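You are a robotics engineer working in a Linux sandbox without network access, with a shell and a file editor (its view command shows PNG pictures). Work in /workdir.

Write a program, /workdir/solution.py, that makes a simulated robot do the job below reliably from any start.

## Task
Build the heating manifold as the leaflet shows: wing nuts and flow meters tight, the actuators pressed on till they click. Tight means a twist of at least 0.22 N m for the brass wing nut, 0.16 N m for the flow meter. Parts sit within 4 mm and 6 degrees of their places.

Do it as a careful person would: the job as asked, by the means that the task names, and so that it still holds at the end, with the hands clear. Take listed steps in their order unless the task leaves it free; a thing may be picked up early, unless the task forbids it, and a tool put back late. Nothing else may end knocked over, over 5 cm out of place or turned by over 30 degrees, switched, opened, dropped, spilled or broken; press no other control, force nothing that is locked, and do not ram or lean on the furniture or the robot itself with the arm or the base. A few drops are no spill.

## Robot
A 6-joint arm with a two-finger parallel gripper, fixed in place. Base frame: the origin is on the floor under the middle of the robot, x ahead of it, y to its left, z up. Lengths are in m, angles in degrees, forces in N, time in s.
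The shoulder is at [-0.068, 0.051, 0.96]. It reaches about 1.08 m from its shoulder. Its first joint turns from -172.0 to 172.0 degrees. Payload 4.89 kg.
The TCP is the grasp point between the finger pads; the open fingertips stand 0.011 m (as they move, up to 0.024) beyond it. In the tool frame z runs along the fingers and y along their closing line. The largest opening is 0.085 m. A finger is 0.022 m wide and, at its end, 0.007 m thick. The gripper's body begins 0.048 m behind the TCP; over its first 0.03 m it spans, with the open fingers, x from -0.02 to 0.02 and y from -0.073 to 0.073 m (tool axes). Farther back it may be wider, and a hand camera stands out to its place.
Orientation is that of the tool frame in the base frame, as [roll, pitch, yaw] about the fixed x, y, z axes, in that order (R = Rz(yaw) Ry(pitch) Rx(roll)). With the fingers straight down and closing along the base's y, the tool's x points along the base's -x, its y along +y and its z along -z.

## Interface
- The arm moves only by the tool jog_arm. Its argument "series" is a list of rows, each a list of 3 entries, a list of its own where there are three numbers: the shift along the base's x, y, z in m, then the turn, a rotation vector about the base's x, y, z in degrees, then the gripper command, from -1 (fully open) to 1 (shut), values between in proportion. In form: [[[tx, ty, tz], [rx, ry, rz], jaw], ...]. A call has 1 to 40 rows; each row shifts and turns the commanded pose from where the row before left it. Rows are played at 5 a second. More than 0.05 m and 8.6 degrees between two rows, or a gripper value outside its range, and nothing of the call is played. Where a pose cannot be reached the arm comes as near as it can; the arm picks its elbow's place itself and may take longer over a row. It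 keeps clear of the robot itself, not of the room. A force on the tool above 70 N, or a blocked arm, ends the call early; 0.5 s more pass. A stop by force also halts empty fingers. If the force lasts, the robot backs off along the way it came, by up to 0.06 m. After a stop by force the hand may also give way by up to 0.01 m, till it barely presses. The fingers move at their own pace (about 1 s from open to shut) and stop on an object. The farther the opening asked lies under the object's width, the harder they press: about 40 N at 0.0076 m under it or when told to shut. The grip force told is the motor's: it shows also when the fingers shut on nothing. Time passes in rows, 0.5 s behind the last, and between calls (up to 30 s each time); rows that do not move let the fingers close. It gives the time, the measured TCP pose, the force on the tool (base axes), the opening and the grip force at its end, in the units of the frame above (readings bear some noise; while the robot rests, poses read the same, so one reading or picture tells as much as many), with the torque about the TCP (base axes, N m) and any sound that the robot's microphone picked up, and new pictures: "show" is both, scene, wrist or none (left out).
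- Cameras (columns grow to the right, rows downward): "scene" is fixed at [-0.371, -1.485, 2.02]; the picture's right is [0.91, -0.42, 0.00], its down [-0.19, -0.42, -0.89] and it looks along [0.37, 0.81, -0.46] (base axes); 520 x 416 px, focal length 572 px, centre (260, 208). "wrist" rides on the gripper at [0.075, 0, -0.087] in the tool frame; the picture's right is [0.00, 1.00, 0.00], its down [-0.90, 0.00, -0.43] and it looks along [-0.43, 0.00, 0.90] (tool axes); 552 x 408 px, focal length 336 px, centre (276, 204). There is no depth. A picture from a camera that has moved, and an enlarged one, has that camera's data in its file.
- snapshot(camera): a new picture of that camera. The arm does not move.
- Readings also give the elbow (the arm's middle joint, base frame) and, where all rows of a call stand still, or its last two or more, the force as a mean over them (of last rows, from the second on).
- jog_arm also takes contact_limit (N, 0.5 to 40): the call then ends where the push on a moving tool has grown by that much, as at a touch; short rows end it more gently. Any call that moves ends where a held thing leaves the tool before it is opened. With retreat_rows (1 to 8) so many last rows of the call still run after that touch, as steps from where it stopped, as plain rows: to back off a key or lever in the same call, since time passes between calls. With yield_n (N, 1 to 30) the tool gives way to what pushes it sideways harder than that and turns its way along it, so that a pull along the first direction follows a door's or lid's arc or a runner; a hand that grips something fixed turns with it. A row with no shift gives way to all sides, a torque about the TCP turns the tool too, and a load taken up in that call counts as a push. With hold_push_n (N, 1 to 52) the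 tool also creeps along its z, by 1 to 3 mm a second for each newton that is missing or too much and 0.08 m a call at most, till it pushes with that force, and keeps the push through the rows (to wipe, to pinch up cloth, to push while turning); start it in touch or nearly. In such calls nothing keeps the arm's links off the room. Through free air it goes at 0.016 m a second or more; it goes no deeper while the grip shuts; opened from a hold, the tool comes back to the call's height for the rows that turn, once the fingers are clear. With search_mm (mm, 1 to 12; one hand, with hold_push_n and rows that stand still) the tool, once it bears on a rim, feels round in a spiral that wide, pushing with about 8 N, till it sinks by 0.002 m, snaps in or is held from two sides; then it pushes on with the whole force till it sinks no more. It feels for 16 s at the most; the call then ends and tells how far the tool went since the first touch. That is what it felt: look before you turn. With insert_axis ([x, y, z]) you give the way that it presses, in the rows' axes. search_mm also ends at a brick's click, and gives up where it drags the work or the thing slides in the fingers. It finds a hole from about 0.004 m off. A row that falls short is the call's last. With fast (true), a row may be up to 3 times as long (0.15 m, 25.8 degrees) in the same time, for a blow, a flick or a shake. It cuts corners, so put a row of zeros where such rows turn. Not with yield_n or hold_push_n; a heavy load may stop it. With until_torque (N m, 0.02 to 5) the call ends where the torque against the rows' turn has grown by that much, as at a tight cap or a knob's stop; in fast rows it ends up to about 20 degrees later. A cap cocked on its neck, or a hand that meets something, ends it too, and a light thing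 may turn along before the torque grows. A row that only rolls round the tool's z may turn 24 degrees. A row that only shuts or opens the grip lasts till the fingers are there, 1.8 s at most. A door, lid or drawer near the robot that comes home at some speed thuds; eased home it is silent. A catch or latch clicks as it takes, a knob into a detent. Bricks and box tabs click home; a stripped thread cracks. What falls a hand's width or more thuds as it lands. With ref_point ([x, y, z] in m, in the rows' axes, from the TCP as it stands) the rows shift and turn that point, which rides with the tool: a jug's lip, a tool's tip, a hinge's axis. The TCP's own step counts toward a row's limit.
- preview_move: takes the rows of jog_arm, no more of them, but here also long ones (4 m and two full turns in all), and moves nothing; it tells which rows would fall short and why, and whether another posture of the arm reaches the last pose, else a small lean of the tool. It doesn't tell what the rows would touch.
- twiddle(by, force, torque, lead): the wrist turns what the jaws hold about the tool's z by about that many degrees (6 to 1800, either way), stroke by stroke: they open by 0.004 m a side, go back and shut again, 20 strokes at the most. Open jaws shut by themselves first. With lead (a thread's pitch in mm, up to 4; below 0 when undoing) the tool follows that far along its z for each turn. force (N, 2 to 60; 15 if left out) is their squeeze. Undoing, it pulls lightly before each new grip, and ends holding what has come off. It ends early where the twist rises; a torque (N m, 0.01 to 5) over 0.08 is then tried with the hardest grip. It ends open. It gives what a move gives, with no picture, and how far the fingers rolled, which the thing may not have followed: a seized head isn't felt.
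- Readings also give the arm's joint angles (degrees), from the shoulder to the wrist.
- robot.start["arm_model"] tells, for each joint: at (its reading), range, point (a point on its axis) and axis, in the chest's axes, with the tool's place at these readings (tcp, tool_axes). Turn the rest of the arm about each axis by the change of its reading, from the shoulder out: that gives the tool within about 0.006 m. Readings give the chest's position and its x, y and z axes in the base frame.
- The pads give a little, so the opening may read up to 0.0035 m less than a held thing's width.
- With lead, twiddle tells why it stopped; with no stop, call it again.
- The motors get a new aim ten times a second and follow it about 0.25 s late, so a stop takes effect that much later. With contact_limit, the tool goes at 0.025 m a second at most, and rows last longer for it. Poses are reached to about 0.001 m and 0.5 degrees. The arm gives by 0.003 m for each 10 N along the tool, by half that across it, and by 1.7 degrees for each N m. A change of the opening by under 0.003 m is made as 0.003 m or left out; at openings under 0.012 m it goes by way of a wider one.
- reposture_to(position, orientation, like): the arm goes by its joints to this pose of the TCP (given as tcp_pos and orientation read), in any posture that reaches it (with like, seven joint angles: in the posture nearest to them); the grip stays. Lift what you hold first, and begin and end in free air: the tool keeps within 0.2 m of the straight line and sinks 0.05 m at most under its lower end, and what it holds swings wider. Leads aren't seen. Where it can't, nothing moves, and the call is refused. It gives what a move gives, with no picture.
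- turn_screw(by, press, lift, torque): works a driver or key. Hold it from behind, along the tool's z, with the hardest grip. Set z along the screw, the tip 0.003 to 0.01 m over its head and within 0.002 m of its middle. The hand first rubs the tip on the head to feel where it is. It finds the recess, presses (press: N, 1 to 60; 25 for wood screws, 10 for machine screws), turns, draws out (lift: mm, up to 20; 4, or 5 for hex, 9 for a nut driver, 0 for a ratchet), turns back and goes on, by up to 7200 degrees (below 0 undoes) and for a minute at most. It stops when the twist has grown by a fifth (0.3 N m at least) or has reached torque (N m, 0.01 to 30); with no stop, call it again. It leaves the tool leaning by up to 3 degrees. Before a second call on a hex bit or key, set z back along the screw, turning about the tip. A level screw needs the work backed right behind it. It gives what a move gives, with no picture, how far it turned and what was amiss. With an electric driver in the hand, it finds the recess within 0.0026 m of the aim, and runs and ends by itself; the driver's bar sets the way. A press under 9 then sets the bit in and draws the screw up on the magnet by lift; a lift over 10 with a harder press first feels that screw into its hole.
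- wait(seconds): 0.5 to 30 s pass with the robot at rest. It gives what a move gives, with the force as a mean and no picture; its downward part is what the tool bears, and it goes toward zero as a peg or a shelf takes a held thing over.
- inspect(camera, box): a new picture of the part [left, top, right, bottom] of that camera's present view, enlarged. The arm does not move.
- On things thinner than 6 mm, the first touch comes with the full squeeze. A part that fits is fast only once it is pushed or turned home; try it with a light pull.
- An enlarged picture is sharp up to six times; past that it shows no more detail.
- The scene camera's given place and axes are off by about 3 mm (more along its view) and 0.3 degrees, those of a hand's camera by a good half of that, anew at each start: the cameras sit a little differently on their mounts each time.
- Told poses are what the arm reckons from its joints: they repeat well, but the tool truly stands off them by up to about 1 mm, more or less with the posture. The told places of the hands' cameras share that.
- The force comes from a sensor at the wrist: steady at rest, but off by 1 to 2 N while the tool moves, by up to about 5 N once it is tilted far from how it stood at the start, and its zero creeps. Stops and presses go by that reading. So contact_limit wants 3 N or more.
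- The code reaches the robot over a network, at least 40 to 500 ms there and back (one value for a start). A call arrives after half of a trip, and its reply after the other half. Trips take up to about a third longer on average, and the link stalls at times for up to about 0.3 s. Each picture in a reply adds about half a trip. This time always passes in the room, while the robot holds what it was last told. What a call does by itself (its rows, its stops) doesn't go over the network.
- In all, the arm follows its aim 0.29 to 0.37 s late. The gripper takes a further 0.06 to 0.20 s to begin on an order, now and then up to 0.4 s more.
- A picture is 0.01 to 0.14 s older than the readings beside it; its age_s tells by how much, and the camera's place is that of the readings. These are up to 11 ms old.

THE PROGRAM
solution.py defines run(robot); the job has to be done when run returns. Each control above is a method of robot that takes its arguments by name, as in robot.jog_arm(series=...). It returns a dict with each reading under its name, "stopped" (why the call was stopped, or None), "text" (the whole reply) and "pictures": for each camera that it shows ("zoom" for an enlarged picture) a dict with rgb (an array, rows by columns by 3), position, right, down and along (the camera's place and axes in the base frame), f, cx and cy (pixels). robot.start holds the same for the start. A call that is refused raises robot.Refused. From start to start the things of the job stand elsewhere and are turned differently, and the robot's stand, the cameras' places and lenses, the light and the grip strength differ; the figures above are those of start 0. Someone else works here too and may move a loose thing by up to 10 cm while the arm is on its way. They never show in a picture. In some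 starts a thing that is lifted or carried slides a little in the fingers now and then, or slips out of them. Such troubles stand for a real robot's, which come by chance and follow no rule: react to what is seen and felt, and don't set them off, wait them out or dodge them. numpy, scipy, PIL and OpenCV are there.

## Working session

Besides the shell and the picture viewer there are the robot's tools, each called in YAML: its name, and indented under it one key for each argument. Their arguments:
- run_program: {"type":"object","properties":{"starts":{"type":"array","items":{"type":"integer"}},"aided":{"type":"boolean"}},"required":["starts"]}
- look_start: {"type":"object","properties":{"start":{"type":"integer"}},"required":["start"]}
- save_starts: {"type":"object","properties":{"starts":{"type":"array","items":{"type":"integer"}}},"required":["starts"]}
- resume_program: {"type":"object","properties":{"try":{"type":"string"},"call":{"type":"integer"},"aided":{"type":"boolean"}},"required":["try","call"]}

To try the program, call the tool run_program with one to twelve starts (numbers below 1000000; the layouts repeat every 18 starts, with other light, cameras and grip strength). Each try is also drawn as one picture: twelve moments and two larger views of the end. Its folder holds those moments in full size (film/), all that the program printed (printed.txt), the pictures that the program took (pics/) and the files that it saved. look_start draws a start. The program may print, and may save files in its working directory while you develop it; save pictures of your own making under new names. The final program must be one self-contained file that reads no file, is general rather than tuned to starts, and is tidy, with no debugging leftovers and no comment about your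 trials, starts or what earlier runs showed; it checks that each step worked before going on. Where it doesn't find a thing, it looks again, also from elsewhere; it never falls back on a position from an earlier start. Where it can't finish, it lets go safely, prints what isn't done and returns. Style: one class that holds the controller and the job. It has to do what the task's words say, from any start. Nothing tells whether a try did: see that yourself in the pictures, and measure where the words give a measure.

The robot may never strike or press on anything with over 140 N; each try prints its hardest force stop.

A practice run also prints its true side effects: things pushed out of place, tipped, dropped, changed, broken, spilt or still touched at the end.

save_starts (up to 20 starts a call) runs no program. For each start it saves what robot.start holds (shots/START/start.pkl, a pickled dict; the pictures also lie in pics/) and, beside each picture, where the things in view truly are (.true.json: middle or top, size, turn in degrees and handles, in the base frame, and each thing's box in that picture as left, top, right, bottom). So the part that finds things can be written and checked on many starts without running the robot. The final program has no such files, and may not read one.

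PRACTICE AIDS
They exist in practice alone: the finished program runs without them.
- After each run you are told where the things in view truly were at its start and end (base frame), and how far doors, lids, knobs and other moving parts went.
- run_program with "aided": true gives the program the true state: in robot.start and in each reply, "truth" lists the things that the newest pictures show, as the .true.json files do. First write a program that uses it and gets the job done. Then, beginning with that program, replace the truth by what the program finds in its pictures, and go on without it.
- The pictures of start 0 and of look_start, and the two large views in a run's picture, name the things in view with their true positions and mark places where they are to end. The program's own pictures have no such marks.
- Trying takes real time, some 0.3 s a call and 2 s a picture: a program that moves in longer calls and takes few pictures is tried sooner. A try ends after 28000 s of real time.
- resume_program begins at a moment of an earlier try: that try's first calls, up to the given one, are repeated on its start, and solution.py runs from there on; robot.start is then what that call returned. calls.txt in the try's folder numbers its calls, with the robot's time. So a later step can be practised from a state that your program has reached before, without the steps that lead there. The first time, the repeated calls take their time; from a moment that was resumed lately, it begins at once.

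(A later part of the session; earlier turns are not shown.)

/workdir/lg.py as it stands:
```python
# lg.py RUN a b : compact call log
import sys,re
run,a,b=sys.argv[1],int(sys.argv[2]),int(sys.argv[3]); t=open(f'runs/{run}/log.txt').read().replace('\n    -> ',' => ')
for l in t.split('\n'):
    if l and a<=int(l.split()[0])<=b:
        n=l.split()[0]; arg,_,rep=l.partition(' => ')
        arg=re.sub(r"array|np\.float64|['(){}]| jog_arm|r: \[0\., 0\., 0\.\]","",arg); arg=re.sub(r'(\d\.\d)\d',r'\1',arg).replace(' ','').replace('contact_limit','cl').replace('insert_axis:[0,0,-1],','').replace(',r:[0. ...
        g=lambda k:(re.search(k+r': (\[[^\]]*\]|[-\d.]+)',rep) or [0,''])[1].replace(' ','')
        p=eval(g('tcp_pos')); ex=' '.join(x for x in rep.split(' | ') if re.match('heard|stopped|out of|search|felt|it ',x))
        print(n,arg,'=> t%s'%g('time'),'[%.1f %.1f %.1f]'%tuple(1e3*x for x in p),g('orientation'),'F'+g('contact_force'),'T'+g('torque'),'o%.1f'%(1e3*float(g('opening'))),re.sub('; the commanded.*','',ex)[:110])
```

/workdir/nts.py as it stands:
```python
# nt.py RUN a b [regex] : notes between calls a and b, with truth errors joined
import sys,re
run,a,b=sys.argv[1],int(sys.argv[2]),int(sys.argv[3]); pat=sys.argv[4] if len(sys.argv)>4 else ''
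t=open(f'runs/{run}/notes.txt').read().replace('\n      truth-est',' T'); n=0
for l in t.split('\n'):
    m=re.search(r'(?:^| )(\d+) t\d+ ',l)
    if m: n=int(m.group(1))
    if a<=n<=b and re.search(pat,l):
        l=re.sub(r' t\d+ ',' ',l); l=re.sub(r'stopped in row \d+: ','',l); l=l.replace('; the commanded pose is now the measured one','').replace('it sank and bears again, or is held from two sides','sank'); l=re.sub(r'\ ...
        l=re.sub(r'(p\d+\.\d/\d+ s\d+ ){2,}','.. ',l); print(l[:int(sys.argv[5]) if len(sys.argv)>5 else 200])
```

```bash
cd /workdir && sed -n 560,869p src/g_job.py; cat src/z_run.py; cat hooks.py body.py body3.py
```

```text
        self.height_over(goal)
        self.fit_held(view)
        return view

    def lower(self, goal, height, push=0):
        """Lines the held thing up so high over a goal, lets it down till it touches, and presses it with so many N."""
        self.settle_at(shifted(goal, Z * height) @ inverse(self.inside))
        idle = self.force[2]
        self.play(line(self.tool, shifted(goal, -Z * 6 * MM) @ inverse(self.inside), 3.5 * MM),
                  contact_limit=8 if self.held.name in BARS else 4)
        for rows in (3, 10, 10, 10, 10) if push else ():
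            before = self.height_over(goal)
            self.pause(rows, hold_push_n=max(idle + push + rows / 3 - 1, 1), insert_axis=[0, 0, -1])
            if self.height_over(goal) > before - 2 * MM or self.height_over(goal) < 1.5 * MM:
                break

    def let_go(self, where):
        self.set_fingers(self.grip.width + SLACK)
        self.held.pose, self.held.stray, self.held = where, False, None
        self.back_off(APPROACH)

    def put_down(self, goal):
        """Lets the held thing go at a goal on the bench."""
        sag = SAG * self.grip.rough
        self.failed.append(goal @ inverse(self.inside))
        self.hover(goal, 25 * MM + sag)
        self.lower(goal, 5 * MM + sag)
        self.note("put", self.held.name, self.height_over(goal) / MM)
        if self.height_over(goal) > 9 * MM + sag:
            raise Trouble(f"the {self.held.name} did not come down where it should")
        self.let_go(goal)
        self.failed.pop()

    def feel_in(self, goal, rim):
        """Taps the held part down wherever its seat most likely is, until it sinks in. Tells whether it did.

        Where the rim is too low to be told by height alone, the first tap is set on it on purpose.
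        """
        shallow, taps = rim < 9 * MM, np.zeros((0, 3))
        aim, top = 4.5 * MM * flat(self.tool[:3, 1]) * shallow, rim + 2 * MM
        for _ in range(14):
            self.lower(shifted(goal, aim), top + 3 * MM, push=6)
            height = self.height_over(goal)
            taps = np.vstack([taps, (self.tool @ self.inside - goal)[:3, 3]])
            top = taps[:, 2].max()
            sunk = taps[:, 2] < (top - 0.62 * rim if shallow else 6 * MM)
            self.note("%.1f,%.1f:%.1f" % tuple(taps[-1] / MM), end=" ")
            if height > rim + 7 * MM:
                raise Trouble(f"the {self.held.name} stands on something")
            if height < -6 * MM or sunk[-1]:
                return height > -6 * MM
            self.nudge(Z * (top + 5 * MM - height))
            aim = likeliest_offset(taps, sunk)
        return False

    def insert(self, goal, index):
        """Sets the held part into its seat and lets it go."""
        thing, step = self.held, STEPS[self.held.name]
        base = self.all_of(step.base)[0]
        place, rim = inverse(base.pose) @ goal, step.rim - step.rest
        self.clicked = False
        self.failed.append(goal @ inverse(self.inside))
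        for attempt in range(3):
            view = self.hover(base.pose @ place, rim + (80 if thing.name in BARS else 24) * MM)
            if self.fit_base(view, thing, (base.pose @ place)[:3, 3]) < 0.2 and attempt == 0:
                self.find_manifold()
                continue
            goal = base.pose @ place
            if self.feel_in(goal, rim):
                self.note("in", thing.name)
                thing.seat = index
                self.let_go(goal)
                return
            self.note("AGAIN", thing.name)
            self.glide(shifted(self.tool, Z * (rim + 20 * MM - self.height_over(goal))))
        raise Trouble(f"the {thing.name} did not go into its seat")

    def true_up(self, bar):
        """Measures, from just over it, where a bar has come to lie in its slots."""
        view = self.look()
        x, y, _ = bar.pose[:3, :3].T
        where, support = fit([view], KINDS[bar.name].solids, bar.pose, (3 * x, 0.5 * y), (0.2 * Z,), self.scene(bar), (4, 2, 1, 0.5))
        self.note("true_up", bar.name, support, (inverse(bar.pose) @ where)[:3, 3] / MM, view=view, things=[(bar.name, where)])
        if support > 0.3:
            bar.pose = where

    def confirm(self, thing):
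        """Checks, from just over it, that a part has stayed in its seat."""
        view = self.look()
        in_sight, likeness = sighting(view, thing.name, thing.pose, self.scene(thing))
        self.note("confirm", thing.name, in_sight, likeness, fit_resting([view], thing.name, thing.pose, self.scene(thing), (2, 1, 0.5))[1], view=view, things=[(thing.name, thing.pose)])
        if in_sight > 0.5 and likeness < 0.25:
            raise self.lose(thing, f"the {thing.name} is not in its seat")

    # fastening

    def pinch_pose(self, thing, roll):
        """The tool pose that pinches a nut or a meter from above, at that angle of the last joint."""
        thread = THREADS[thing.name]
        return from_above(thing.pose[:3, 3] + Z * (thread.tips + tip_reach(thread.width)), roll)

    def straddle(self, thing, first):
        """Lowers the open fingers round a nut or a meter in its seat; those of a nut face its wing tips."""
        def lined_up():
            wings = heading(self.pinch_pose(thing, first)[:3, 1]) - heading(thing.pose[:3, 0])
            return self.pinch_pose(thing, first + (wings % 180 if thing.name == "nut" else 0))

        self.travel(shifted(lined_up(), Z * APPROACH), THREADS[thing.name].width + SLACK)
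        view = self.look()
        self.fit_base(view, thing, thing.pose[:3, 3])
        fits = [fit_resting([view], thing.name, start, self.scene(thing), (3, 2, 1, 0.5))
                for start in turned(thing.pose, 20)[:9 if thing.name == "nut" else 1]]
        where, support = max(fits, key=lambda found: found[1])
        self.note("on top", thing.name, support, (where - thing.pose)[:3, 3] / MM, turn_between(thing.pose, where)[2], view=view, things=[(thing.name, where)])
        if support < 0.15:
            raise self.lose(thing, f"the {thing.name} is not in its seat")
        thing.pose = pose((where[:3, 3] + thing.pose[:3, 3]) / 2, where[:3, :3])
        if np.linalg.norm(turn_between(self.tool, lined_up())) > 20:
            self.glide(shifted(lined_up(), Z * APPROACH))
        if self.glide(lined_up(), contact_limit=6):
            raise Trouble(f"the fingers met something by the {thing.name}")

    def twirl(self, degrees, pace, sink=0.0):
        """Poses that first give way to the sideways force, then turn the hand clockwise by so many degrees a row."""
        start = shifted(self.tool, flat(self.force) * 0.1 * MM * (np.linalg.norm(flat(self.force)) > 2))
        return [pose(start[:3, 3] - Z * sink * share, spin(Z, -degrees * share) @ start[:3, :3])
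                for share in np.linspace(0, 1, int(np.ceil(abs(degrees) / pace)) + 1)]

    def new_pinch(self, thing, back):
        """Opens, turns the wrist back by so many degrees and pinches again."""
        width, tools = THREADS[thing.name].width, self.twirl(-back, 23)
        self.opening = 0.0
        self.play(tools + tools[-1:] * 3, [width + SLACK] * (len(tools) + 2) + [0.0])
        self.note("p%.1f/%.0f" % (self.reading["opening"] / MM, np.linalg.norm(flat(self.force))), end=" ")
        if abs(self.reading["opening"] - width) > 2.5 * MM:
            self.set_fingers(width + SLACK)
            raise Trouble(f"the fingers missed the {thing.name}")

    def stroke(self, thing, degrees, pace, **options):
        """Turns the pinched thing on, following its thread. Tells whether the robot stopped early."""
        def sink(turn):
            return STEPS[thing.name].rest * np.ptp(np.minimum(1, (thing.turned + np.array([0, turn])) / THREADS[thing.name].degrees))

        start = self.roll
        stopped = self.play(self.twirl(degrees, pace, sink(degrees)), **options)
        thing.pose = pose(thing.pose[:3, 3] - Z * sink(self.roll - start), spin(Z, start - self.roll) @ thing.pose[:3, :3])
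        thing.turned += self.roll - start
        return stopped

    def screw_in(self, thing):
        """Runs a nut or a meter down in long strokes, then tightens it in short ones until the wrist feels its twist."""
        thread = THREADS[thing.name]
        lowest = shifted(self.pinch_pose(thing, 0), -Z * STEPS[thing.name].rest)[:3, 3]
        first, last = roll_window(relief(self.scene(thing)), lowest, thread.width + SLACK)
        stride = 180 if thing.name == "nut" else last - first
        self.note("window", first, last)
        self.straddle(thing, first)
        zero, snug_at, felt = self.reading["torque"][2], None, 0
        self.new_pinch(thing, 0)
        while felt < 2:
            if thing.turned > 2 * thread.degrees:
                self.set_fingers(thread.width + SLACK)
                raise self.unseat(thing, f"the {thing.name} does not get tight")
            if self.roll > (first + stride if snug_at is None else last) - 5:
                self.new_pinch(thing, stride)
            if snug_at is None:
                degrees = max(first + stride - self.roll, 5)
                far = thing.turned + degrees < thread.degrees - 240
                if self.stroke(thing, degrees, 23 if far else 11, until_torque=0.1):
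                    snug_at = thing.turned
                    self.note("snug", round(snug_at), self.reading["stopped"][17:40], end=" | ")
                self.note("s%.0f" % np.linalg.norm(flat(self.force)), end=" ")
            else:
                self.stroke(thing, 4, 2)
                twist = self.reading["torque"][2] - zero
                self.note("t", twist, end=" ")
                felt += twist > thread.twist
                if twist < 0.08 and thing.turned > snug_at + 20:
                    snug_at = None
        self.note("tight", round(thing.turned), (self.tool[:3, 3] - lowest) / MM)
        self.set_fingers(thread.width + SLACK)
        self.back_off(70 * MM)

    def press_on(self, thing):
        """Presses an actuator down by its cap, ever harder, until it clicks."""
        home = self.seat_of(thing.name, thing.seat)
        cap = home[:3, 3] + Z * (56 * MM + tip_reach(0))
        first, last = roll_window(relief(self.scene(thing)), cap, 0)
        now = np.clip(self.roll, first, last)
        if not self.clicked:
            self.travel(from_above(cap + Z * 25 * MM, now), 0.0)
            self.glide(from_above(cap - Z * 4 * MM, now), contact_limit=4)
            self.note("cap", (self.tool[:3, 3] - cap) / MM)
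            if abs(self.tool[2, 3] - cap[2] - 1 * MM) > 3 * MM:
                raise self.unseat(thing, "the actuator does not sit on its adapter")
            for force in (25, 40, 52, 52):
                if not self.clicked:
                    self.pause(5, hold_push_n=force)
            self.note("pressed", force, (self.tool[:3, 3] - cap) / MM, self.reading.get("heard"), self.clicked)
            self.back_off()
        if not self.clicked:
            raise self.unseat(thing, "the actuator did not click")
        thing.pose, self.clicked = home, False

    # the job

    def seated(self, name, index):
        return next((thing for thing in self.all_of(name) if thing.seat == index), None)

    def shift(self, thing, move):
        """Moves a loose part to another place on the bench."""
        if self.pick_up(thing, move.grip):
            self.put_down(move.goal)
            if move.drops:
                self.forget(thing)
                self.review([thing.name], middle_of(thing.name, move.goal))

    def install(self, name, index):
        """Fills one seat and fastens what is in it."""
        for _ in range(7):
            if self.seated(name, index):
                break
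            thing, move, final = self.plan(name, index)
            self.note("plan", name, index, thing.name, "final" if final else "ROUGH" if move.grip.rough else "STOPOVER", round(angle(move.grip.tool[:3, 2], -Z)), move.cost)
            if not final:
                self.shift(thing, move)
            elif self.pick_up(thing, move.grip):
                self.insert(move.goal, index)
        thing = self.seated(name, index)
        if thing is None:
            raise Trouble(f"no {name} got to its seat")
        if name in THREADS:
            self.screw_in(thing)
        elif name == "actuator":
            self.press_on(thing)
        elif name in BARS:
            self.true_up(thing)
        else:
            self.confirm(thing)
        thing.done = True

    def free_hand(self):
        """Draws the hand clear, and puts what it still holds down as that lay before."""
        thing = self.held
        self.back_off(LOW if thing else APPROACH)
        if thing and self.holding():
            stops, maps = self.stopovers(thing, grounded(thing.name, thing.pose)), self.room()
            stops = [*stops, thing.pose] if thing.stray else [thing.pose, *stops]
            self.put_down(min(stops, key=lambda at: round(
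                min(narrowness(maps, shifted(at, Z * 2 * MM) @ inverse(self.inside), self.grip.width), 99))))
        self.forget(thing)
        self.held = None

    def clear_site(self):
        """Moves away the parts that the manifold would shut in."""
        for _ in range(8):
            moves = ((thing, self.move_aside(thing, self.frame.pose[:3, 3])) for thing in self.shut_in())
            thing, move = next((pair for pair in moves if pair[1]), (None, None))
            if not move:
                return
            self.note("aside", thing.name, round(angle(move.grip.tool[:3, 2], -Z)), move.cost)
            self.shift(thing, move)

    def persist(self, names, action):
        """Does an action with the named parts; after a trouble it frees the hand, looks again and starts over."""
        troubles, self.failed = collections.Counter(), []
        while True:
            try:
                if troubles:
                    self.free_hand()
                    place = flat(self.tool[:3, 3]) + Z * (BENCH + 20 * MM)
                    self.find_manifold()
                    self.review(names, place)
                action()
                self.checkpoint()
                return
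            except Trouble as trouble:
                self.note("TROUBLE", trouble)
                self.checkpoint()
                troubles[str(trouble)] += 1
                if troubles[str(trouble)] >= 4 or sum(troubles.values()) >= 10:
                    raise

    def open_seats(self):
        return [(name, index) for name, step in STEPS.items() for index in range(len(step.places))
                if not (self.seated(name, index) and self.seated(name, index).done)]

    def build(self):
        self.survey()
        self.checkpoint()
        self.persist(STEPS, self.clear_site)
        for name, index in self.open_seats():
            self.persist([name], functools.partial(self.install, name, index))
        self.inspect()

    def inspect(self):
        """Takes the hand well away, and tells of any part that does not show in its seat."""
        views = self.views_of((self.spot(0, 0) + Z * 0.06, turn, 70, 0.4) for turn in (-40, 40))
        for thing in self.assembly():
            sights = [sighting(view, thing.name, thing.pose, self.scene(thing)) for view in views]
            self.note("end", thing.name, np.array(sights).ravel(), end=" | ")
            if all(in_sight > 0.5 and likeness < 0.25 for in_sight, likeness in sights):
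                print(f"The {thing.name} does not show in its seat.")

    def give_up(self, trouble):
        """Lets go of what the hand holds, takes the hand away and tells what is left."""
        for retreat in (self.free_hand, self.free_hand, lambda: self.back_off(0.15)):
            with contextlib.suppress(Trouble):
                retreat()
        print(f"Stopped: {trouble}. Not done:", ", ".join(f"{name} {index + 1}" for name, index in self.open_seats()))


def run(robot):
    builder = ManifoldBuilder(robot)
    try:
        builder.build()
    except Exception as trouble:
        builder.give_up(trouble)

import pickle,base64,time
np.set_printoptions(precision=2,suppress=True,linewidth=170)
NAMES={'manifold frame':'frame','flow bar':'flow bar','return bar':'return bar','bar clamp':'clamp','lock ring':'ring','brass wing nut':'nut','flow meter':'meter','valve actuator':'actuator'}
class Spy:
    def __init__(s,r): s.r=r; s.n=0; s.start=r.start; s.Refused=r.Refused; s.log=open('log.txt','w')
    def __getattr__(s,k):
        f=getattr(s.r,k)
        def g(**a):
            s.n+=1; out=f(**a)
            rows=a.get('series'); b={k:v for k,v in a.items() if k!='series'}
            if rows: b['rows']=len(rows); b['d']=np.sum([r[0] for r in rows],0)*1e3; b['r']=np.sum([r[1] for r in rows],0); b['jaw']=round(rows[-1][2],2)
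            s.log.write(f"{s.n} {k} {b}\n    -> "+' | '.join(l for l in out['text'].split('\n') if not l.startswith(('chest','elbow')))+'\n'); s.log.flush()
            return out
        return g
def dump_view(v,name):
    cv2.imwrite(name+'.png',v.rgb[:,:,::-1])
    pickle.dump(dict(tool=v.tool,pose=v.pose,f=v.f,centre=v.centre,rgb=v.rgb,opening=v.opening,bench=v.bench),open(name+'.pkl','wb'))
def overlay(v,items,name,others=()):
    im=(255*(v.rgb[:,:,::-1]/255.)**.8).astype(np.uint8)
    for solids,where in items:
        if any(s.colour in v.maps for s in solids):
            for p in outline(v,solids,where,others,count=700)[1]: im[min(int(p[1]),im.shape[0]-1),min(int(p[0]),im.shape[1]-1)]=(0,255,0)
    cv2.imwrite(name+'.png',im[::-1,::-1])
class Dev(ManifoldBuilder):
    def __init__(s,robot):
        super().__init__(Spy(robot)); s.out=open('notes.txt','w')
        if 'STATE' in globals():
            s.__dict__.update(pickle.loads(base64.b64decode(STATE))); s.reading=robot.start; s.robot.n=s.calls
            for t in s.things: t.__dict__.setdefault('stray',t.name in SMALL and t.seat is None and not is_down(t.name,t.pose))
    def view_of(s,picture,*a,**k):
        v=super().view_of(picture,*a,**k); v.opening=s.reading['opening']; v.bench=s.bench_colour; v.n=s.robot.n
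        pickle.dump(dict(tool=v.tool,pose=v.pose,f=v.f,centre=v.centre,rgb=v.rgb,opening=v.opening,bench=v.bench,scene=[(t.name,t.pose,t.seat) for t in s.things if t is not s.held],truth=s.reading.get('truth'),held=s.held and (s.held.name,s.inside,s.grip,s.downward,s.sighted)),open('v%03d.pkl'%s.robot.n,'wb')); return v
    def survey(s):
        if s.area is None: super().survey()
    def clear_site(s):
        if 'STATE' not in globals(): super().clear_site()
    def checkpoint(s):
        s.calls=s.robot.n
        pickle.dump({k:v for k,v in s.__dict__.items() if k not in('robot','reading','out','rng')},open('state%03d.pkl'%s.robot.n,'wb'))
    def note(s,*a,view=None,things=(),solids=None,end='\n'):
        f=lambda x:'%.2f'%x if isinstance(x,float) else np.array2string(x,precision=1,suppress_small=True) if isinstance(x,np.ndarray) else str(x)
        line=('%d t%d '%(s.robot.n,s.reading['time']) if end=='\n' else '')+' '.join(map(f,a)); s.out.write(line+end); s.out.flush()
        if a[0] in ('GAVEUP',): print(line[:90])
        if view is not None and s.reading.get('truth'):
            items=things or [('frame',s.frame.pose)]
            if things and s.held: items=[(s.held.name,view.tool@s.inside)]
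            for n,w in items:
                c=apply(w,KINDS[n].corners); c=(c.min(0)+c.max(0))/2 if 'bar' not in n else None
                c=middle_of(n,w)
                d=[np.array(q['centre'])-c for q in s.reading['truth'] if NAMES.get(q['name'])==n]
                if d: s.out.write('      truth-est %s %s\n'%(n,(min(d,key=np.linalg.norm)*1e3).round(1)))
        if view is not None: overlay(view,solids or [(KINDS[n].solids,w) for n,w in things],('b%03d' if solids else 'o%03d')%view.n)
def run(robot):
    b=Dev(robot)
    try: b.build(); print('DONE')
    except Exception as e:
        import traceback; b.out.write(traceback.format_exc()); b.out.flush(); print('EXC',repr(e)[:150])
class Dropper(Dev):
    def travel(s,goal,opening=0.0):
        if s.held and s.held.name in DROPS and np.linalg.norm(flat((goal-s.tool)[:3,3]))>.06 and s.drops<1 and s.rng.random()<DROPS[s.held.name]:
            way=s.way_to(goal,opening)
            if way:
                s.drops+=1; n=len(way); k=int(n*s.rng.uniform(0 if s.rng.random()<.5 else .66,.97)); way=(way+way[-1:]*3)[:k+3]
                s.play(way,[0.0]*k+[s.grip.width+.012]*3)
                s.note('DROP',s.held.name,'%d/%d'%(k,n),apply(inverse(s.frame.pose),middle_of(s.held.name,way[k]@s.inside))/MM)
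                raise Trouble('dropped')
        super().travel(goal,opening)
    def persist(s,names,action):
        s.drops=0
        try: super().persist(names,action)
        except Trouble as t:
            s.note('GAVEUP',names[0],t); s.lost+=1
            if names[0] in BARS or s.lost>2: raise
            s.free_hand()
    def open_seats(s):
        for n,i in super().open_seats():
            need={'nut':'clamp','ring':'meter'}.get(n)
            if not need or s.seated(need,i): yield n,i
DROPS={'flow bar':.25,'return bar':.25,'clamp':.25,'nut':.4,'meter':.3,'ring':.3,'actuator':.3}
def run(robot):
    b=Dropper(robot); b.lost=0; b.rng=np.random.default_rng(int(np.asarray(robot.start['pictures']['scene']['rgb']).sum()))
    try: b.build(); print('DONE')
    except Exception as e:
        import traceback; b.out.write(traceback.format_exc()); b.out.flush(); print('EXC',repr(e)[:150])
```

```bash
cd /workdir && python3 nts.py 031_start41 0 230 | cut -c1-200 | head -120
```

```text
2 found frame 0.70 [631.3 -227.7]
22 found return bar 0.71 [484.1 -243.2]
22 found flow bar 0.63 [405.7 -243.1]
22 found leaflet 0.49 [873.7 -384.8]
22 found leaflet 0.31 [697.1 -322. ]
stock return bar 0.79 0.9999297 | stock flow bar 0.86 0.9918132 | 30 found carton 0.55 [941.2 -750.3]
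30 found holder 0.52 [641.2 89.8]
30 found actuator 0.72 [616.9 -564.3]
30 found actuator 0.68 [700.1 -490.3]
30 found actuator 0.67 [558. -750.3]
30 found actuator 0.64 [602.7 -466.7]
30 found ring 0.81 [853.6 -79.4]
30 found ring 0.80 [763.5 38.6]
30 found ring 0.76 [541.1 136.5]
30 found ring 0.75 [546.1 58.5]
30 found meter 0.76 [604. 286.9]
30 found meter 0.71 [556.6 -4.3]
30 found nut 0.70 [637.5 -673.4]
30 found meter 0.68 [473. 68.]
30 found meter 0.65 [458.8 -19.6]
30 found nut 0.65 [517.3 -665.5]
30 found clamp 0.79 [441.9 -551. ]
30 found clamp 0.78 [460.1 -484.2]
30 found clamp 0.49 [702.8 406.9]
30 found clamp 0.48 [420.2 -114.4]
30 found clamp 0.45 [477.6 -90.7]
30 found clamp 0.43 [406.2 402.1]
30 found clamp 0.34 [844.8 -221.3]
30 found clamp 0.28 [624.5 136.3]
30 aside meter 0 0.00
32 hover meter 0.77 1.00 0.95208347 [0.2 0.2 0. ] -0.29 T meter [-0.8 0.2 0.4]
34 taken meter 0.61 [-0.4 -0.2 -0. ] T meter [-0.7 -0.2 0.4]
38 inhand meter 0.72 [-0. 0.1 0. ] T meter [0.6 -0.3 0.1]
40 put meter -0.04
42 plan flow bar 0 flow bar final 0 0.00
46 taken flow bar 0.31 [-1.8 0.1 0. ] T flow bar [-0.1 1. -0.2]
50 inhand flow bar 0.34 [-0. 0. 0.] T flow bar [0. -0.2 -0.8]
50 base 0.66 [-0.4 0.5 -0. ] -0.04 T frame [0.3 0. 0.1]
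-0.1,0.6:0.0 54 in flow bar
57 true_up flow bar 0.50 [-0.6 0.2 0. ] T flow bar [0. -0.6 -0.8]
57 plan return bar 0 return bar final 0 0.00
61 taken return bar 0.26 [-0.3 -0.1 -0. ] T return bar [-0. 0.8 -0.2]
64 DROP return bar 9/10 [-17. -45. 152.2]
64 TROUBLE dropped
67 base 0.66 [0.5 -0.5 -0. ] -0.00 T frame [0.7 -0.5 0.1]
stock actuator 0.57 0.8541371 | stock ring 0.55 1.0 | stock ring 0.72 1.0 | stock ring 0.66 1.0 | stock meter 0.73 0.837368 | stock meter 0.63 0.93855506 | stock meter 0.61 0.95008296 | 71 found retur
stock ring 0.53 1.0 | stock meter 0.63 0.9637432 | 81 seat? return bar 0 0.70 0.99989283 [-0.5 -0. 0. ]
82 true_up return bar 0.75 [0.1 0. 0. ] T return bar [-0.1 0.7 -0.8]
82 plan clamp 0 clamp final 0 0.00
84 hover clamp 0.64 1.00 0.9980406 [0.6 -0.3 0. ] -0.47 T clamp [-0.6 0.3 -0. ]
88 TROUBLE the fingers missed the clamp
91 base 0.76 [0.3 0. 0. ] -0.00 T frame [0.2 -0. 0.1]
stock actuator 0.82 0.9410659 | stock actuator 0.49 0.8757414 | stock actuator 0.79 0.9907606 | stock actuator 0.67 0.9786021 | stock nut 0.55 0.80582863 | stock nut 0.68 0.81819916 | stock clamp 0.80
95 found clamp 0.38 [474.7 -909.8]
95 found clamp 0.32 [328. -276.2]
95 plan clamp 0 clamp final 0 0.00
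97 hover clamp 0.63 1.00 0.9862478 [-0.2 -0.1 0. ] -0.34 T clamp [-0.3 0.2 -0. ]
99 taken clamp 0.50 [-0. 0. -0.] T clamp [-0.3 0.1 -0. ]
103 inhand clamp 0.52 [-1.4 -0.1 -2.5] T clamp [-0.2 -0. -0.2]
103 base 0.56 [-0.1 0.4 -0. ] -0.08 T frame [-0. -0.1 0.1]
-0.1,-0.4:0.8 107 in clamp
110 confirm clamp 1.00 1.0 0.25 T clamp [-0.1 -0. -1.6]
110 plan clamp 1 clamp final 0 0.00
112 hover clamp 0.53 1.00 0.9962251 [0.1 -0.6 0. ] -0.58 T clamp [0.4 0.9 -0. ]
114 taken clamp 0.49 [0. -0.1 -2.6] T clamp [0.4 -0. -0. ]
117 DROP clamp 22/27 [153.9 -21.2 104.9]
117 TROUBLE dropped
120 base 0.70 [-0.1 -0.3 -0. ] 0.01 T frame [0.2 -0.5 0.1]
stock actuator 0.64 0.700188 | stock actuator 0.75 0.9658864 | stock actuator 0.70 0.8411099 | stock meter 0.56 0.7618062 | stock nut 0.57 0.7724858 | 124 found clamp 0.57 [657.9 -405.2]
124 found clamp 0.47 [464.9 -291.5]
124 found clamp 0.46 [331.3 -321.7]
124 found clamp 0.31 [604. -378.5]
124 plan clamp 1 clamp STOPOVER 0 10.30
126 hover clamp 0.43 1.00 0.8033789 [6.5 1.7 0. ] -1.52 T clamp [-20.5 -9.2 34.3]
126 plan clamp 1 clamp STOPOVER 0 10.00
131 TROUBLE the fingers met something by the clamp
134 base 0.72 [-0. -0.2 -0. ] -0.04 T frame [0.3 -0.2 0.1]
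stock actuator 0.66 0.75571424 | stock actuator 0.62 0.8531049 | stock actuator 0.71 0.8102893 | stock nut 0.74 0.81556684 | stock nut 0.67 0.9125148 | 138 found clamp 0.58 [653.8 -408.1]
138 found clamp 0.43 [929.9 -601.9]
138 found clamp 0.40 [578.8 -786.4]
138 found clamp 0.32 [938.2 -729.3]
138 found clamp 0.29 [448.3 -367.9]
138 plan clamp 1 clamp STOPOVER 8 10.49
140 hover clamp 0.39 1.00 0.98330814 [-10.3 -1.9 0. ] 8.75 T clamp [-0.1 -5.5 32.3]
140 plan clamp 1 clamp STOPOVER 0 10.74
142 hover clamp 0.46 1.00 1.0 [-2.6 -1.9 0. ] 2.71 T clamp [2.7 -4.1 32.3]
144 taken clamp 0.14 [0.6 -2.5 -2.1] T clamp [1.3 -4.6 32.3]
149 inhand clamp 0.06 [-0.2 -0.8 0.3] T clamp [-4.4 2.8 32.2]
152 put clamp -0.23
154 plan clamp 1 clamp STOPOVER 45 15.65
156 hover clamp 0.48 1.00 0.9934778 [0.1 -0.6 0. ] -1.08 T clamp [0.1 0.6 0.3]
158 taken clamp 0.38 [0.2 0.5 -0.1] T clamp [0.2 0.9 0.3]
162 inhand clamp 0.52 [0.6 -0.3 1.9] T clamp [-0.1 1.1 -0.4]
165 put clamp -6.01
stock actuator 0.79 0.80254555 | stock actuator 0.61 0.8935838 | stock actuator 0.71 0.8881147 | stock actuator 0.75 0.86091185 | stock nut 0.76 0.84112567 | stock nut 0.71 0.83521813 | 171 found clam
171 plan clamp 1 clamp final 0 0.00
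173 hover clamp 0.54 1.00 0.9957814 [0.2 -2.8 0. ] -0.05
175 taken clamp 0.41 [3.1 -0.4 4.5] T clamp [-0.2 0. -0.1]
179 inhand clamp 0.52 [3. 0.1 1. ] T clamp [-2.9 -0.2 1.4]
179 base 0.39 [-0. -0.1 0. ] 0.14 T frame [0.3 -0.1 0.1]
0.9,-0.3:22.2 -1.0,0.6:22.0 -0.1,-1.1:21.9 0.7,1.5:22.0 -1.0,-0.9:21.9 2.1,0.3:2.8 207 in clamp
210 confirm clamp 1.00 0.9998163 0.30 T clamp [-0.3 0.6 9.4]
210 plan nut 0 nut final 30 3.50
212 hover nut 0.81 1.00 0.9239212 [0.1 0.2 -0.1] -1.61 T nut [0.5 0.3 -0.3]
214 taken nut 0.75 [-0.5 0. 0. ] T nut [-0.5 0.3 -0.3]
218 inhand nut 0.52 [0.2 -0. 0. ] T nut [0. -0.1 -0. ]
218 base 0.25 [0.2 0.3 -0. ] -0.07 T frame [0.7 0.1 0.1]
0.0,4.2:2.5 0.3,-0.2:0.0 227 in nut
229 window -160 160
```

```bash
cd /workdir && cat nts.py oo.py vv.py /tmp/t4.py /tmp/t1.py /tmp/t2.py /tmp/ed.py dev.py st.py; ls runs/031_start41 | head -30
```

```text
# nt.py RUN a b [regex] : notes between calls a and b, with truth errors joined
import sys,re
run,a,b=sys.argv[1],int(sys.argv[2]),int(sys.argv[3]); pat=sys.argv[4] if len(sys.argv)>4 else ''
t=open(f'runs/{run}/notes.txt').read().replace('\n      truth-est',' T'); n=0
for l in t.split('\n'):
    m=re.search(r'(?:^| )(\d+) t\d+ ',l)
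    if m: n=int(m.group(1))
    if a<=n<=b and re.search(pat,l):
        l=re.sub(r' t\d+ ',' ',l); l=re.sub(r'stopped in row \d+: ','',l); l=l.replace('; the commanded pose is now the measured one','').replace('it sank and bears again, or is held from two sides','sank'); l=re.sub(r'\[ +','[',re.sub(r'  +',' ',l))
        l=re.sub(r'(p\d+\.\d/\d+ s\d+ ){2,}','.. ',l); print(l[:int(sys.argv[5]) if len(sys.argv)>5 else 200])
# oo.py OUT cols scale RUN n.. : overlays (RUN/n for other runs, bNNN for base fits)
import sys,cv2,numpy as np
out,cols,sc,run=sys.argv[1],int(sys.argv[2]),float(sys.argv[3]),sys.argv[4]; ims=[]
for n in sys.argv[5:]:
    r=run
    if '/' in n: r,n=n.split('/')
    im=cv2.imread(f'/workdir/runs/{r}/'+(n[0]+'%03d'%int(n[1:]) if n[0]=='b' else 'o%03d'%int(n))+'.png'); im=cv2.resize(im,None,fx=sc,fy=sc,interpolation=cv2.INTER_AREA)
    cv2.putText(im,f'{r[4:]} {n}',(3,14),0,.45,(0,255,0)); ims.append(im)
while len(ims)%cols: ims.append(ims[0]*0)
cv2.imwrite('/workdir/pics/'+out+'.png',np.vstack([np.hstack(ims[i:i+cols]) for i in range(0,len(ims),cols)]))
# vv.py OUT cols scale RUN n.. : raw views (turned upright)
import sys,pickle,cv2,numpy as np
out,cols,sc,run=sys.argv[1],int(sys.argv[2]),float(sys.argv[3]),sys.argv[4]; ims=[]
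for n in sys.argv[5:]:
    r=run
    if '/' in n: r,n=n.split('/')
    d=pickle.load(open(f'/workdir/runs/{r}/v{int(n):03d}.pkl','rb')); im=np.ascontiguousarray(d['rgb'][::-1,::-1,::-1]); im=cv2.resize(im,None,fx=sc,fy=sc,interpolation=cv2.INTER_AREA)
    cv2.putText(im,f'{r[4:]} {n}',(3,14),0,.45,(0,255,0)); ims.append(im)
while len(ims)%cols: ims.append(ims[0]*0)
cv2.imwrite('/workdir/pics/'+out+'.png',np.vstack([np.hstack(ims[i:i+cols]) for i in range(0,len(ims),cols)]))
import sys,time; sys.path.insert(0,'/workdir')
from st import *
from tih2 import load
NAMES={'manifold frame':'frame','flow bar':'flow bar','return bar':'return bar','bar clamp':'clamp','lock ring':'ring','brass wing nut':'nut','flow meter':'meter','valve actuator':'actuator'}
def from_views(run,ns):
    V=[load(f'runs/{run}/v{int(n):03d}.pkl') for n in ns]
    n=min((int(f.split('state')[-1][:-4]) for f in glob.glob(f'runs/{run}/state*.pkl')),key=lambda k:abs(k-int(ns[0])))
    b=builder(run,n); b.things=[]; b.held=None
    for name,p,s in V[-1].scene: b.add(name,p,s)
    b.frame=b.things[0]; b.note=lambda *a,**k:print('  ',*[x.round(2) if isinstance(x,np.ndarray) else round(x,2) if isinstance(x,float) else x for x in a]) if a[0]!='stock' else 0
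    return b,V
if __name__=='__main__':
    mode,run,name=sys.argv[1:4]; b,V=from_views(run,sys.argv[4:]); t0=time.time()
    print(run,name,'missing',b.missing([name]),{(tuple(q['centre']),q.get('tilt'),q.get('yaw')) for v in V for q in v.truth or () if NAMES.get(q['name'])==name})
    if mode=='seat':
        b.search_seats(V,name)
    if mode=='stock':
        b.take_stock(V); print([(middle_of(name,t.pose),round(angle(t.pose[:3,2],Z))) for t in b.loose([name])])
    if mode=='stray':
        s,w=search_strays(V,name,b.scene(),b.on_bench); print(round(s,2),w is not None and (middle_of(name,w),round(angle(w[:3,2],Z))))
        if w is not None: b.add(name,w)
    print('%.0fs'%(time.time()-t0))
    if b.loose([name]): stack([draw(v,[(KINDS[name].solids,b.loose([name])[-1].pose)],.9,b.scene(b.loose([name])[-1])) for v in V],3,'stray')
import sys,time; sys.path.insert(0,'/workdir')
from st import *
for run,n,name in [a.split(':') for a in sys.argv[1:]]:
    b=builder(run,int(n)); t0=time.time(); b.held=None
    print(run,n,[((apply(inverse(b.frame.pose),middle_of(name,t.pose))*1e3).round(),round(angle(t.pose[:3,2],Z))) for t in b.loose([name])])
    idx=next(i for i in range(4) if not b.seated(name,i))
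    try: print('   ',show(b,*b.plan(name,idx)),'%.0fs'%(time.time()-t0))
    except Trouble as e: print('   ',e,'%.0fs'%(time.time()-t0))
import sys,time; sys.path.insert(0,'/workdir')
from st import *
src=open('/workdir/src/f_grips.py').read(); i=src.index('def rough_grips'); exec(src[i:src.index('def way_out')].replace('return [grip for grip in grips if grip.clear and angle(grip.tool[:3, 2], -Z) < MOST_LEAN]','return grips,room'))
run,n,name=sys.argv[1].split(':'); b=builder(run,int(n)); t=b.loose([name])[-1]; F=inverse(b.frame.pose); t0=time.time()
print((F@t.pose).round(3)); G,room=rough_grips(name,t.pose,b.scene(t),[]); print(len(G),sum(g.clear for g in G),time.time()-t0)
for g in G[:3]+[g for g in G if g.clear][:3]:
    T=F@g.tool; H=np.vstack(hand_points(round((g.width+SLACK)/MM))); d=room(apply(g.tool,H)); k=d.argmin()
    print('%.1f'%g.cost,g.clear,'w%.0f'%(g.width*1e3),(g.trial*(1,1,1,1e3,1e3)).round(),'y',T[:3,1].round(2),'tip',(apply(T,Z*tip_reach(g.width))*1e3).round(),'worst %.1f'%(d[k]*1e3),(H[k]*1e3).round(),(apply(T,H[k])*1e3).round())
import sys
def sub(f,a,b):
    p='/workdir/src/'+f; s=open(p).read()
    assert s.count(a)==1,(f,s.count(a),a[:60]); open(p,'w').write(s.replace(a,b))
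def between(f,a,z,b):
    p='/workdir/src/'+f; s=open(p).read()
    assert s.count(a)==1,(f,s.count(a),a[:60]); i=s.index(a); j=s.index(z,i+1) if z else len(s); open(p,'w').write(s[:i]+b+s[j:])
import os,pickle,glob,sys
_d=os.path.dirname(os.path.abspath(__file__))
for _f in sorted(glob.glob(_d+'/src/[a-f]_*.py')): exec(compile(open(_f).read(),_f,'exec'))
np.set_printoptions(precision=4,suppress=True,linewidth=150)
if 'MOUNT' not in globals(): MOUNT=pose((0.075,0,-0.087),Rotation.from_euler('xz',(-25.47,90),degrees=True).as_matrix())
def rundir(st): return glob.glob(f'/workdir/runs/00[56]_start{st}')[0]+'/'
def benchcol(st): return np.median(pickle.load(open(rundir(st)+'s1.pkl','rb'))[0]['rgb'][20:250].reshape(-1,3),0)
def truth(st): return pickle.load(open(rundir(st)+'truth.pkl','rb'))
def mkview(f,st,corr=np.eye(4),hand=True):
    pic,l=pickle.load(open(f if f.endswith('.pkl') else f+'.pkl','rb'))
    R=Rotation.from_matrix(np.c_[pic['right'],pic['down'],pic['along']]).as_matrix()
    told=pose(pic['position'],R)
    v=SimpleNamespace(told=told,pose=told@corr,f=pic['f'],centre=np.array([pic['cx'],pic['cy']]),size=np.array(pic['rgb'].shape[1::-1]),rgb=pic['rgb'],maps=colour_maps(pic['rgb'],benchcol(st)),hand=[])
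    tool=pose(l['tcp_pos'],Rotation.from_euler('xyz',l['orientation'],degrees=True).as_matrix()); v.tool=tool
    if '/00' not in f or '/008' in f:
        Rt=R@MOUNT[:3,:3].T; v.tool=tool=pose(tool[:3,3],Rt); v.told=tool@MOUNT; v.pose=v.told@corr
    if hand: v.hand=[(hand_shape(round(l['opening']/MM))[:8],tool)]
    return v
def draw(view,items,scale=1.0,others=(),gamma=0.8):
    im=(255*(view.rgb[:,:,::-1]/255.)**gamma).astype(np.uint8)
    im=cv2.resize(im,None,fx=scale,fy=scale,interpolation=cv2.INTER_CUBIC)
    for solids,where in items:
        P,px,n,c=outline(view,solids,where,others,count=900)
        for p in px*scale:
            im[min(int(p[1]),im.shape[0]-1),min(int(p[0]),im.shape[1]-1)]=(0,255,0)
    return im[::-1,::-1].copy()
def stack(ims,cols,name):
    rows=[ims[i:i+cols] for i in range(0,len(ims),cols)]
    out=[]
    for r in rows:
        H=max(i.shape[0] for i in r); out.append(np.hstack([np.pad(i,((0,H-i.shape[0]),(0,0),(0,0))) for i in r]))
    W=max(i.shape[1] for i in out)
    cv2.imwrite(f'/workdir/pics/{name}.png',np.vstack([np.pad(i,((0,0),(0,W-i.shape[1]),(0,0))) for i in out]))
def loadview(f,mount=None,bench=None):
    d=pickle.load(open(f,'rb')); rgb=d['rgb']
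    b=bench if bench is not None else d['bench'] if d['bench'] is not None else np.median(rgb[...,1])*np.array([1.23,1,0.77])
    return SimpleNamespace(tool=d['tool'],pose=d['pose'] if mount is None else d['tool']@mount,f=d['f'],centre=d['centre'],size=np.array(rgb.shape[1::-1]),rgb=rgb,maps=colour_maps(rgb,b),
        hand=[(hand_shape(round(d['opening']/MM))[:8],d['tool'])],opening=d['opening'],bench=b)
from dev import *
exec(open('src/g_job.py').read())
def builder(run,n):
    b=ManifoldBuilder(SimpleNamespace(start={})); b.__dict__.update(pickle.load(open(f'runs/{run}/state{n:03d}.pkl','rb'))); b.note=lambda *a,**k:None
    for t in b.things:
        if not hasattr(t,'stray'): t.stray=t.name in SMALL and t.seat is None and not is_down(t.name,t.pose)
    return b
def show(b,t,m,final):
    g=m.grip; F=inverse(b.frame.pose); T=F@g.tool; E=m.goal@inverse(g.inside)
    return '%s %s w%.0f cost%.1f/%.1f lean%.0f->%.0f tip%s y%s goal tilt %.0f'%(t.name,'final' if final else 'ROUGH' if g.rough else 'drop' if m.drops else 'stop',g.width*1e3,g.cost,m.cost,angle(g.tool[:3,2],-Z),angle(E[:3,2],-Z),(apply(T,Z*tip_reach(g.width))*1e3).round(),T[:3,1].round(2),angle(m.goal[:3,2],Z))
b050.png
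b067.png
b091.png
b103.png
b120.png
b134.png
b179.png
b218.png
b231.png
b278.png
b282.png
b347.png
b359.png
b370.png
b418.png
b430.png
b442.png
b464.png
b475.png
b511.png
b524.png
b562.png
b591.png
b603.png
b640.png
b692.png
b708.png
b720.png
b735.png
b751.png
```

```bash
cd /workdir && python3 lg.py 031_start41 83 88 | cut -c1-330; python3 oo.py a 3 0.8 031_start41 126 142 156 173 175 210
```

```text
83 n35,d:[-148.2,-277.6,-102.4],r:[-0.6,0.4,-255.1],jaw:0.2 => t184.4 [441.6 -551.3 831.8] [-179.6,-0.1,19.5] F[0.3,-0.2,-0.2] T[0.02,0.05,-0.01] o30.8 
84 show:wrist,n1,d:[0.,0.,0.],jaw:0.2 => t185.2 [441.7 -551.2 831.8] [-179.6,-0.1,19.5] F[0.1,-0.3,-0.3] T[0.04,0.03,0.0] o30.8 
85 cl:6,n3,d:[0.8,-0.1,-60.6],r:[-0.4,-0.0,-0.4],jaw:0.2 => t188.4 [442.3 -551.1 771.0] [179.9,-0.1,19.5] F[-0.3,0.0,-0.1] T[0.0,-0.03,0.01] o30.8 
86 show:wrist,n1,d:[0.,0.,0.],jaw:1.0 => t189.9 [442.3 -551.1 771.0] [179.9,-0.1,19.0] F[0.0,-0.3,0.0] T[0.04,0.02,0.01] o0.0 
87 n1,d:[0.,0.,0.],jaw:0.2 => t191.4 [442.3 -551.1 771.0] [179.9,-0.1,19.0] F[0.4,-0.2,0.0] T[0.02,0.08,0.01] o30.8 
88 n3,d:[-0.3,0.0,60.1],r:[0.0,0.1,0.5],jaw:0.2 => t192.7 [442.4 -550.7 831.5] [179.9,-0.1,19.5] F[0.3,0.3,-0.1] T[-0.05,0.05,-0.01] o30.8 
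```

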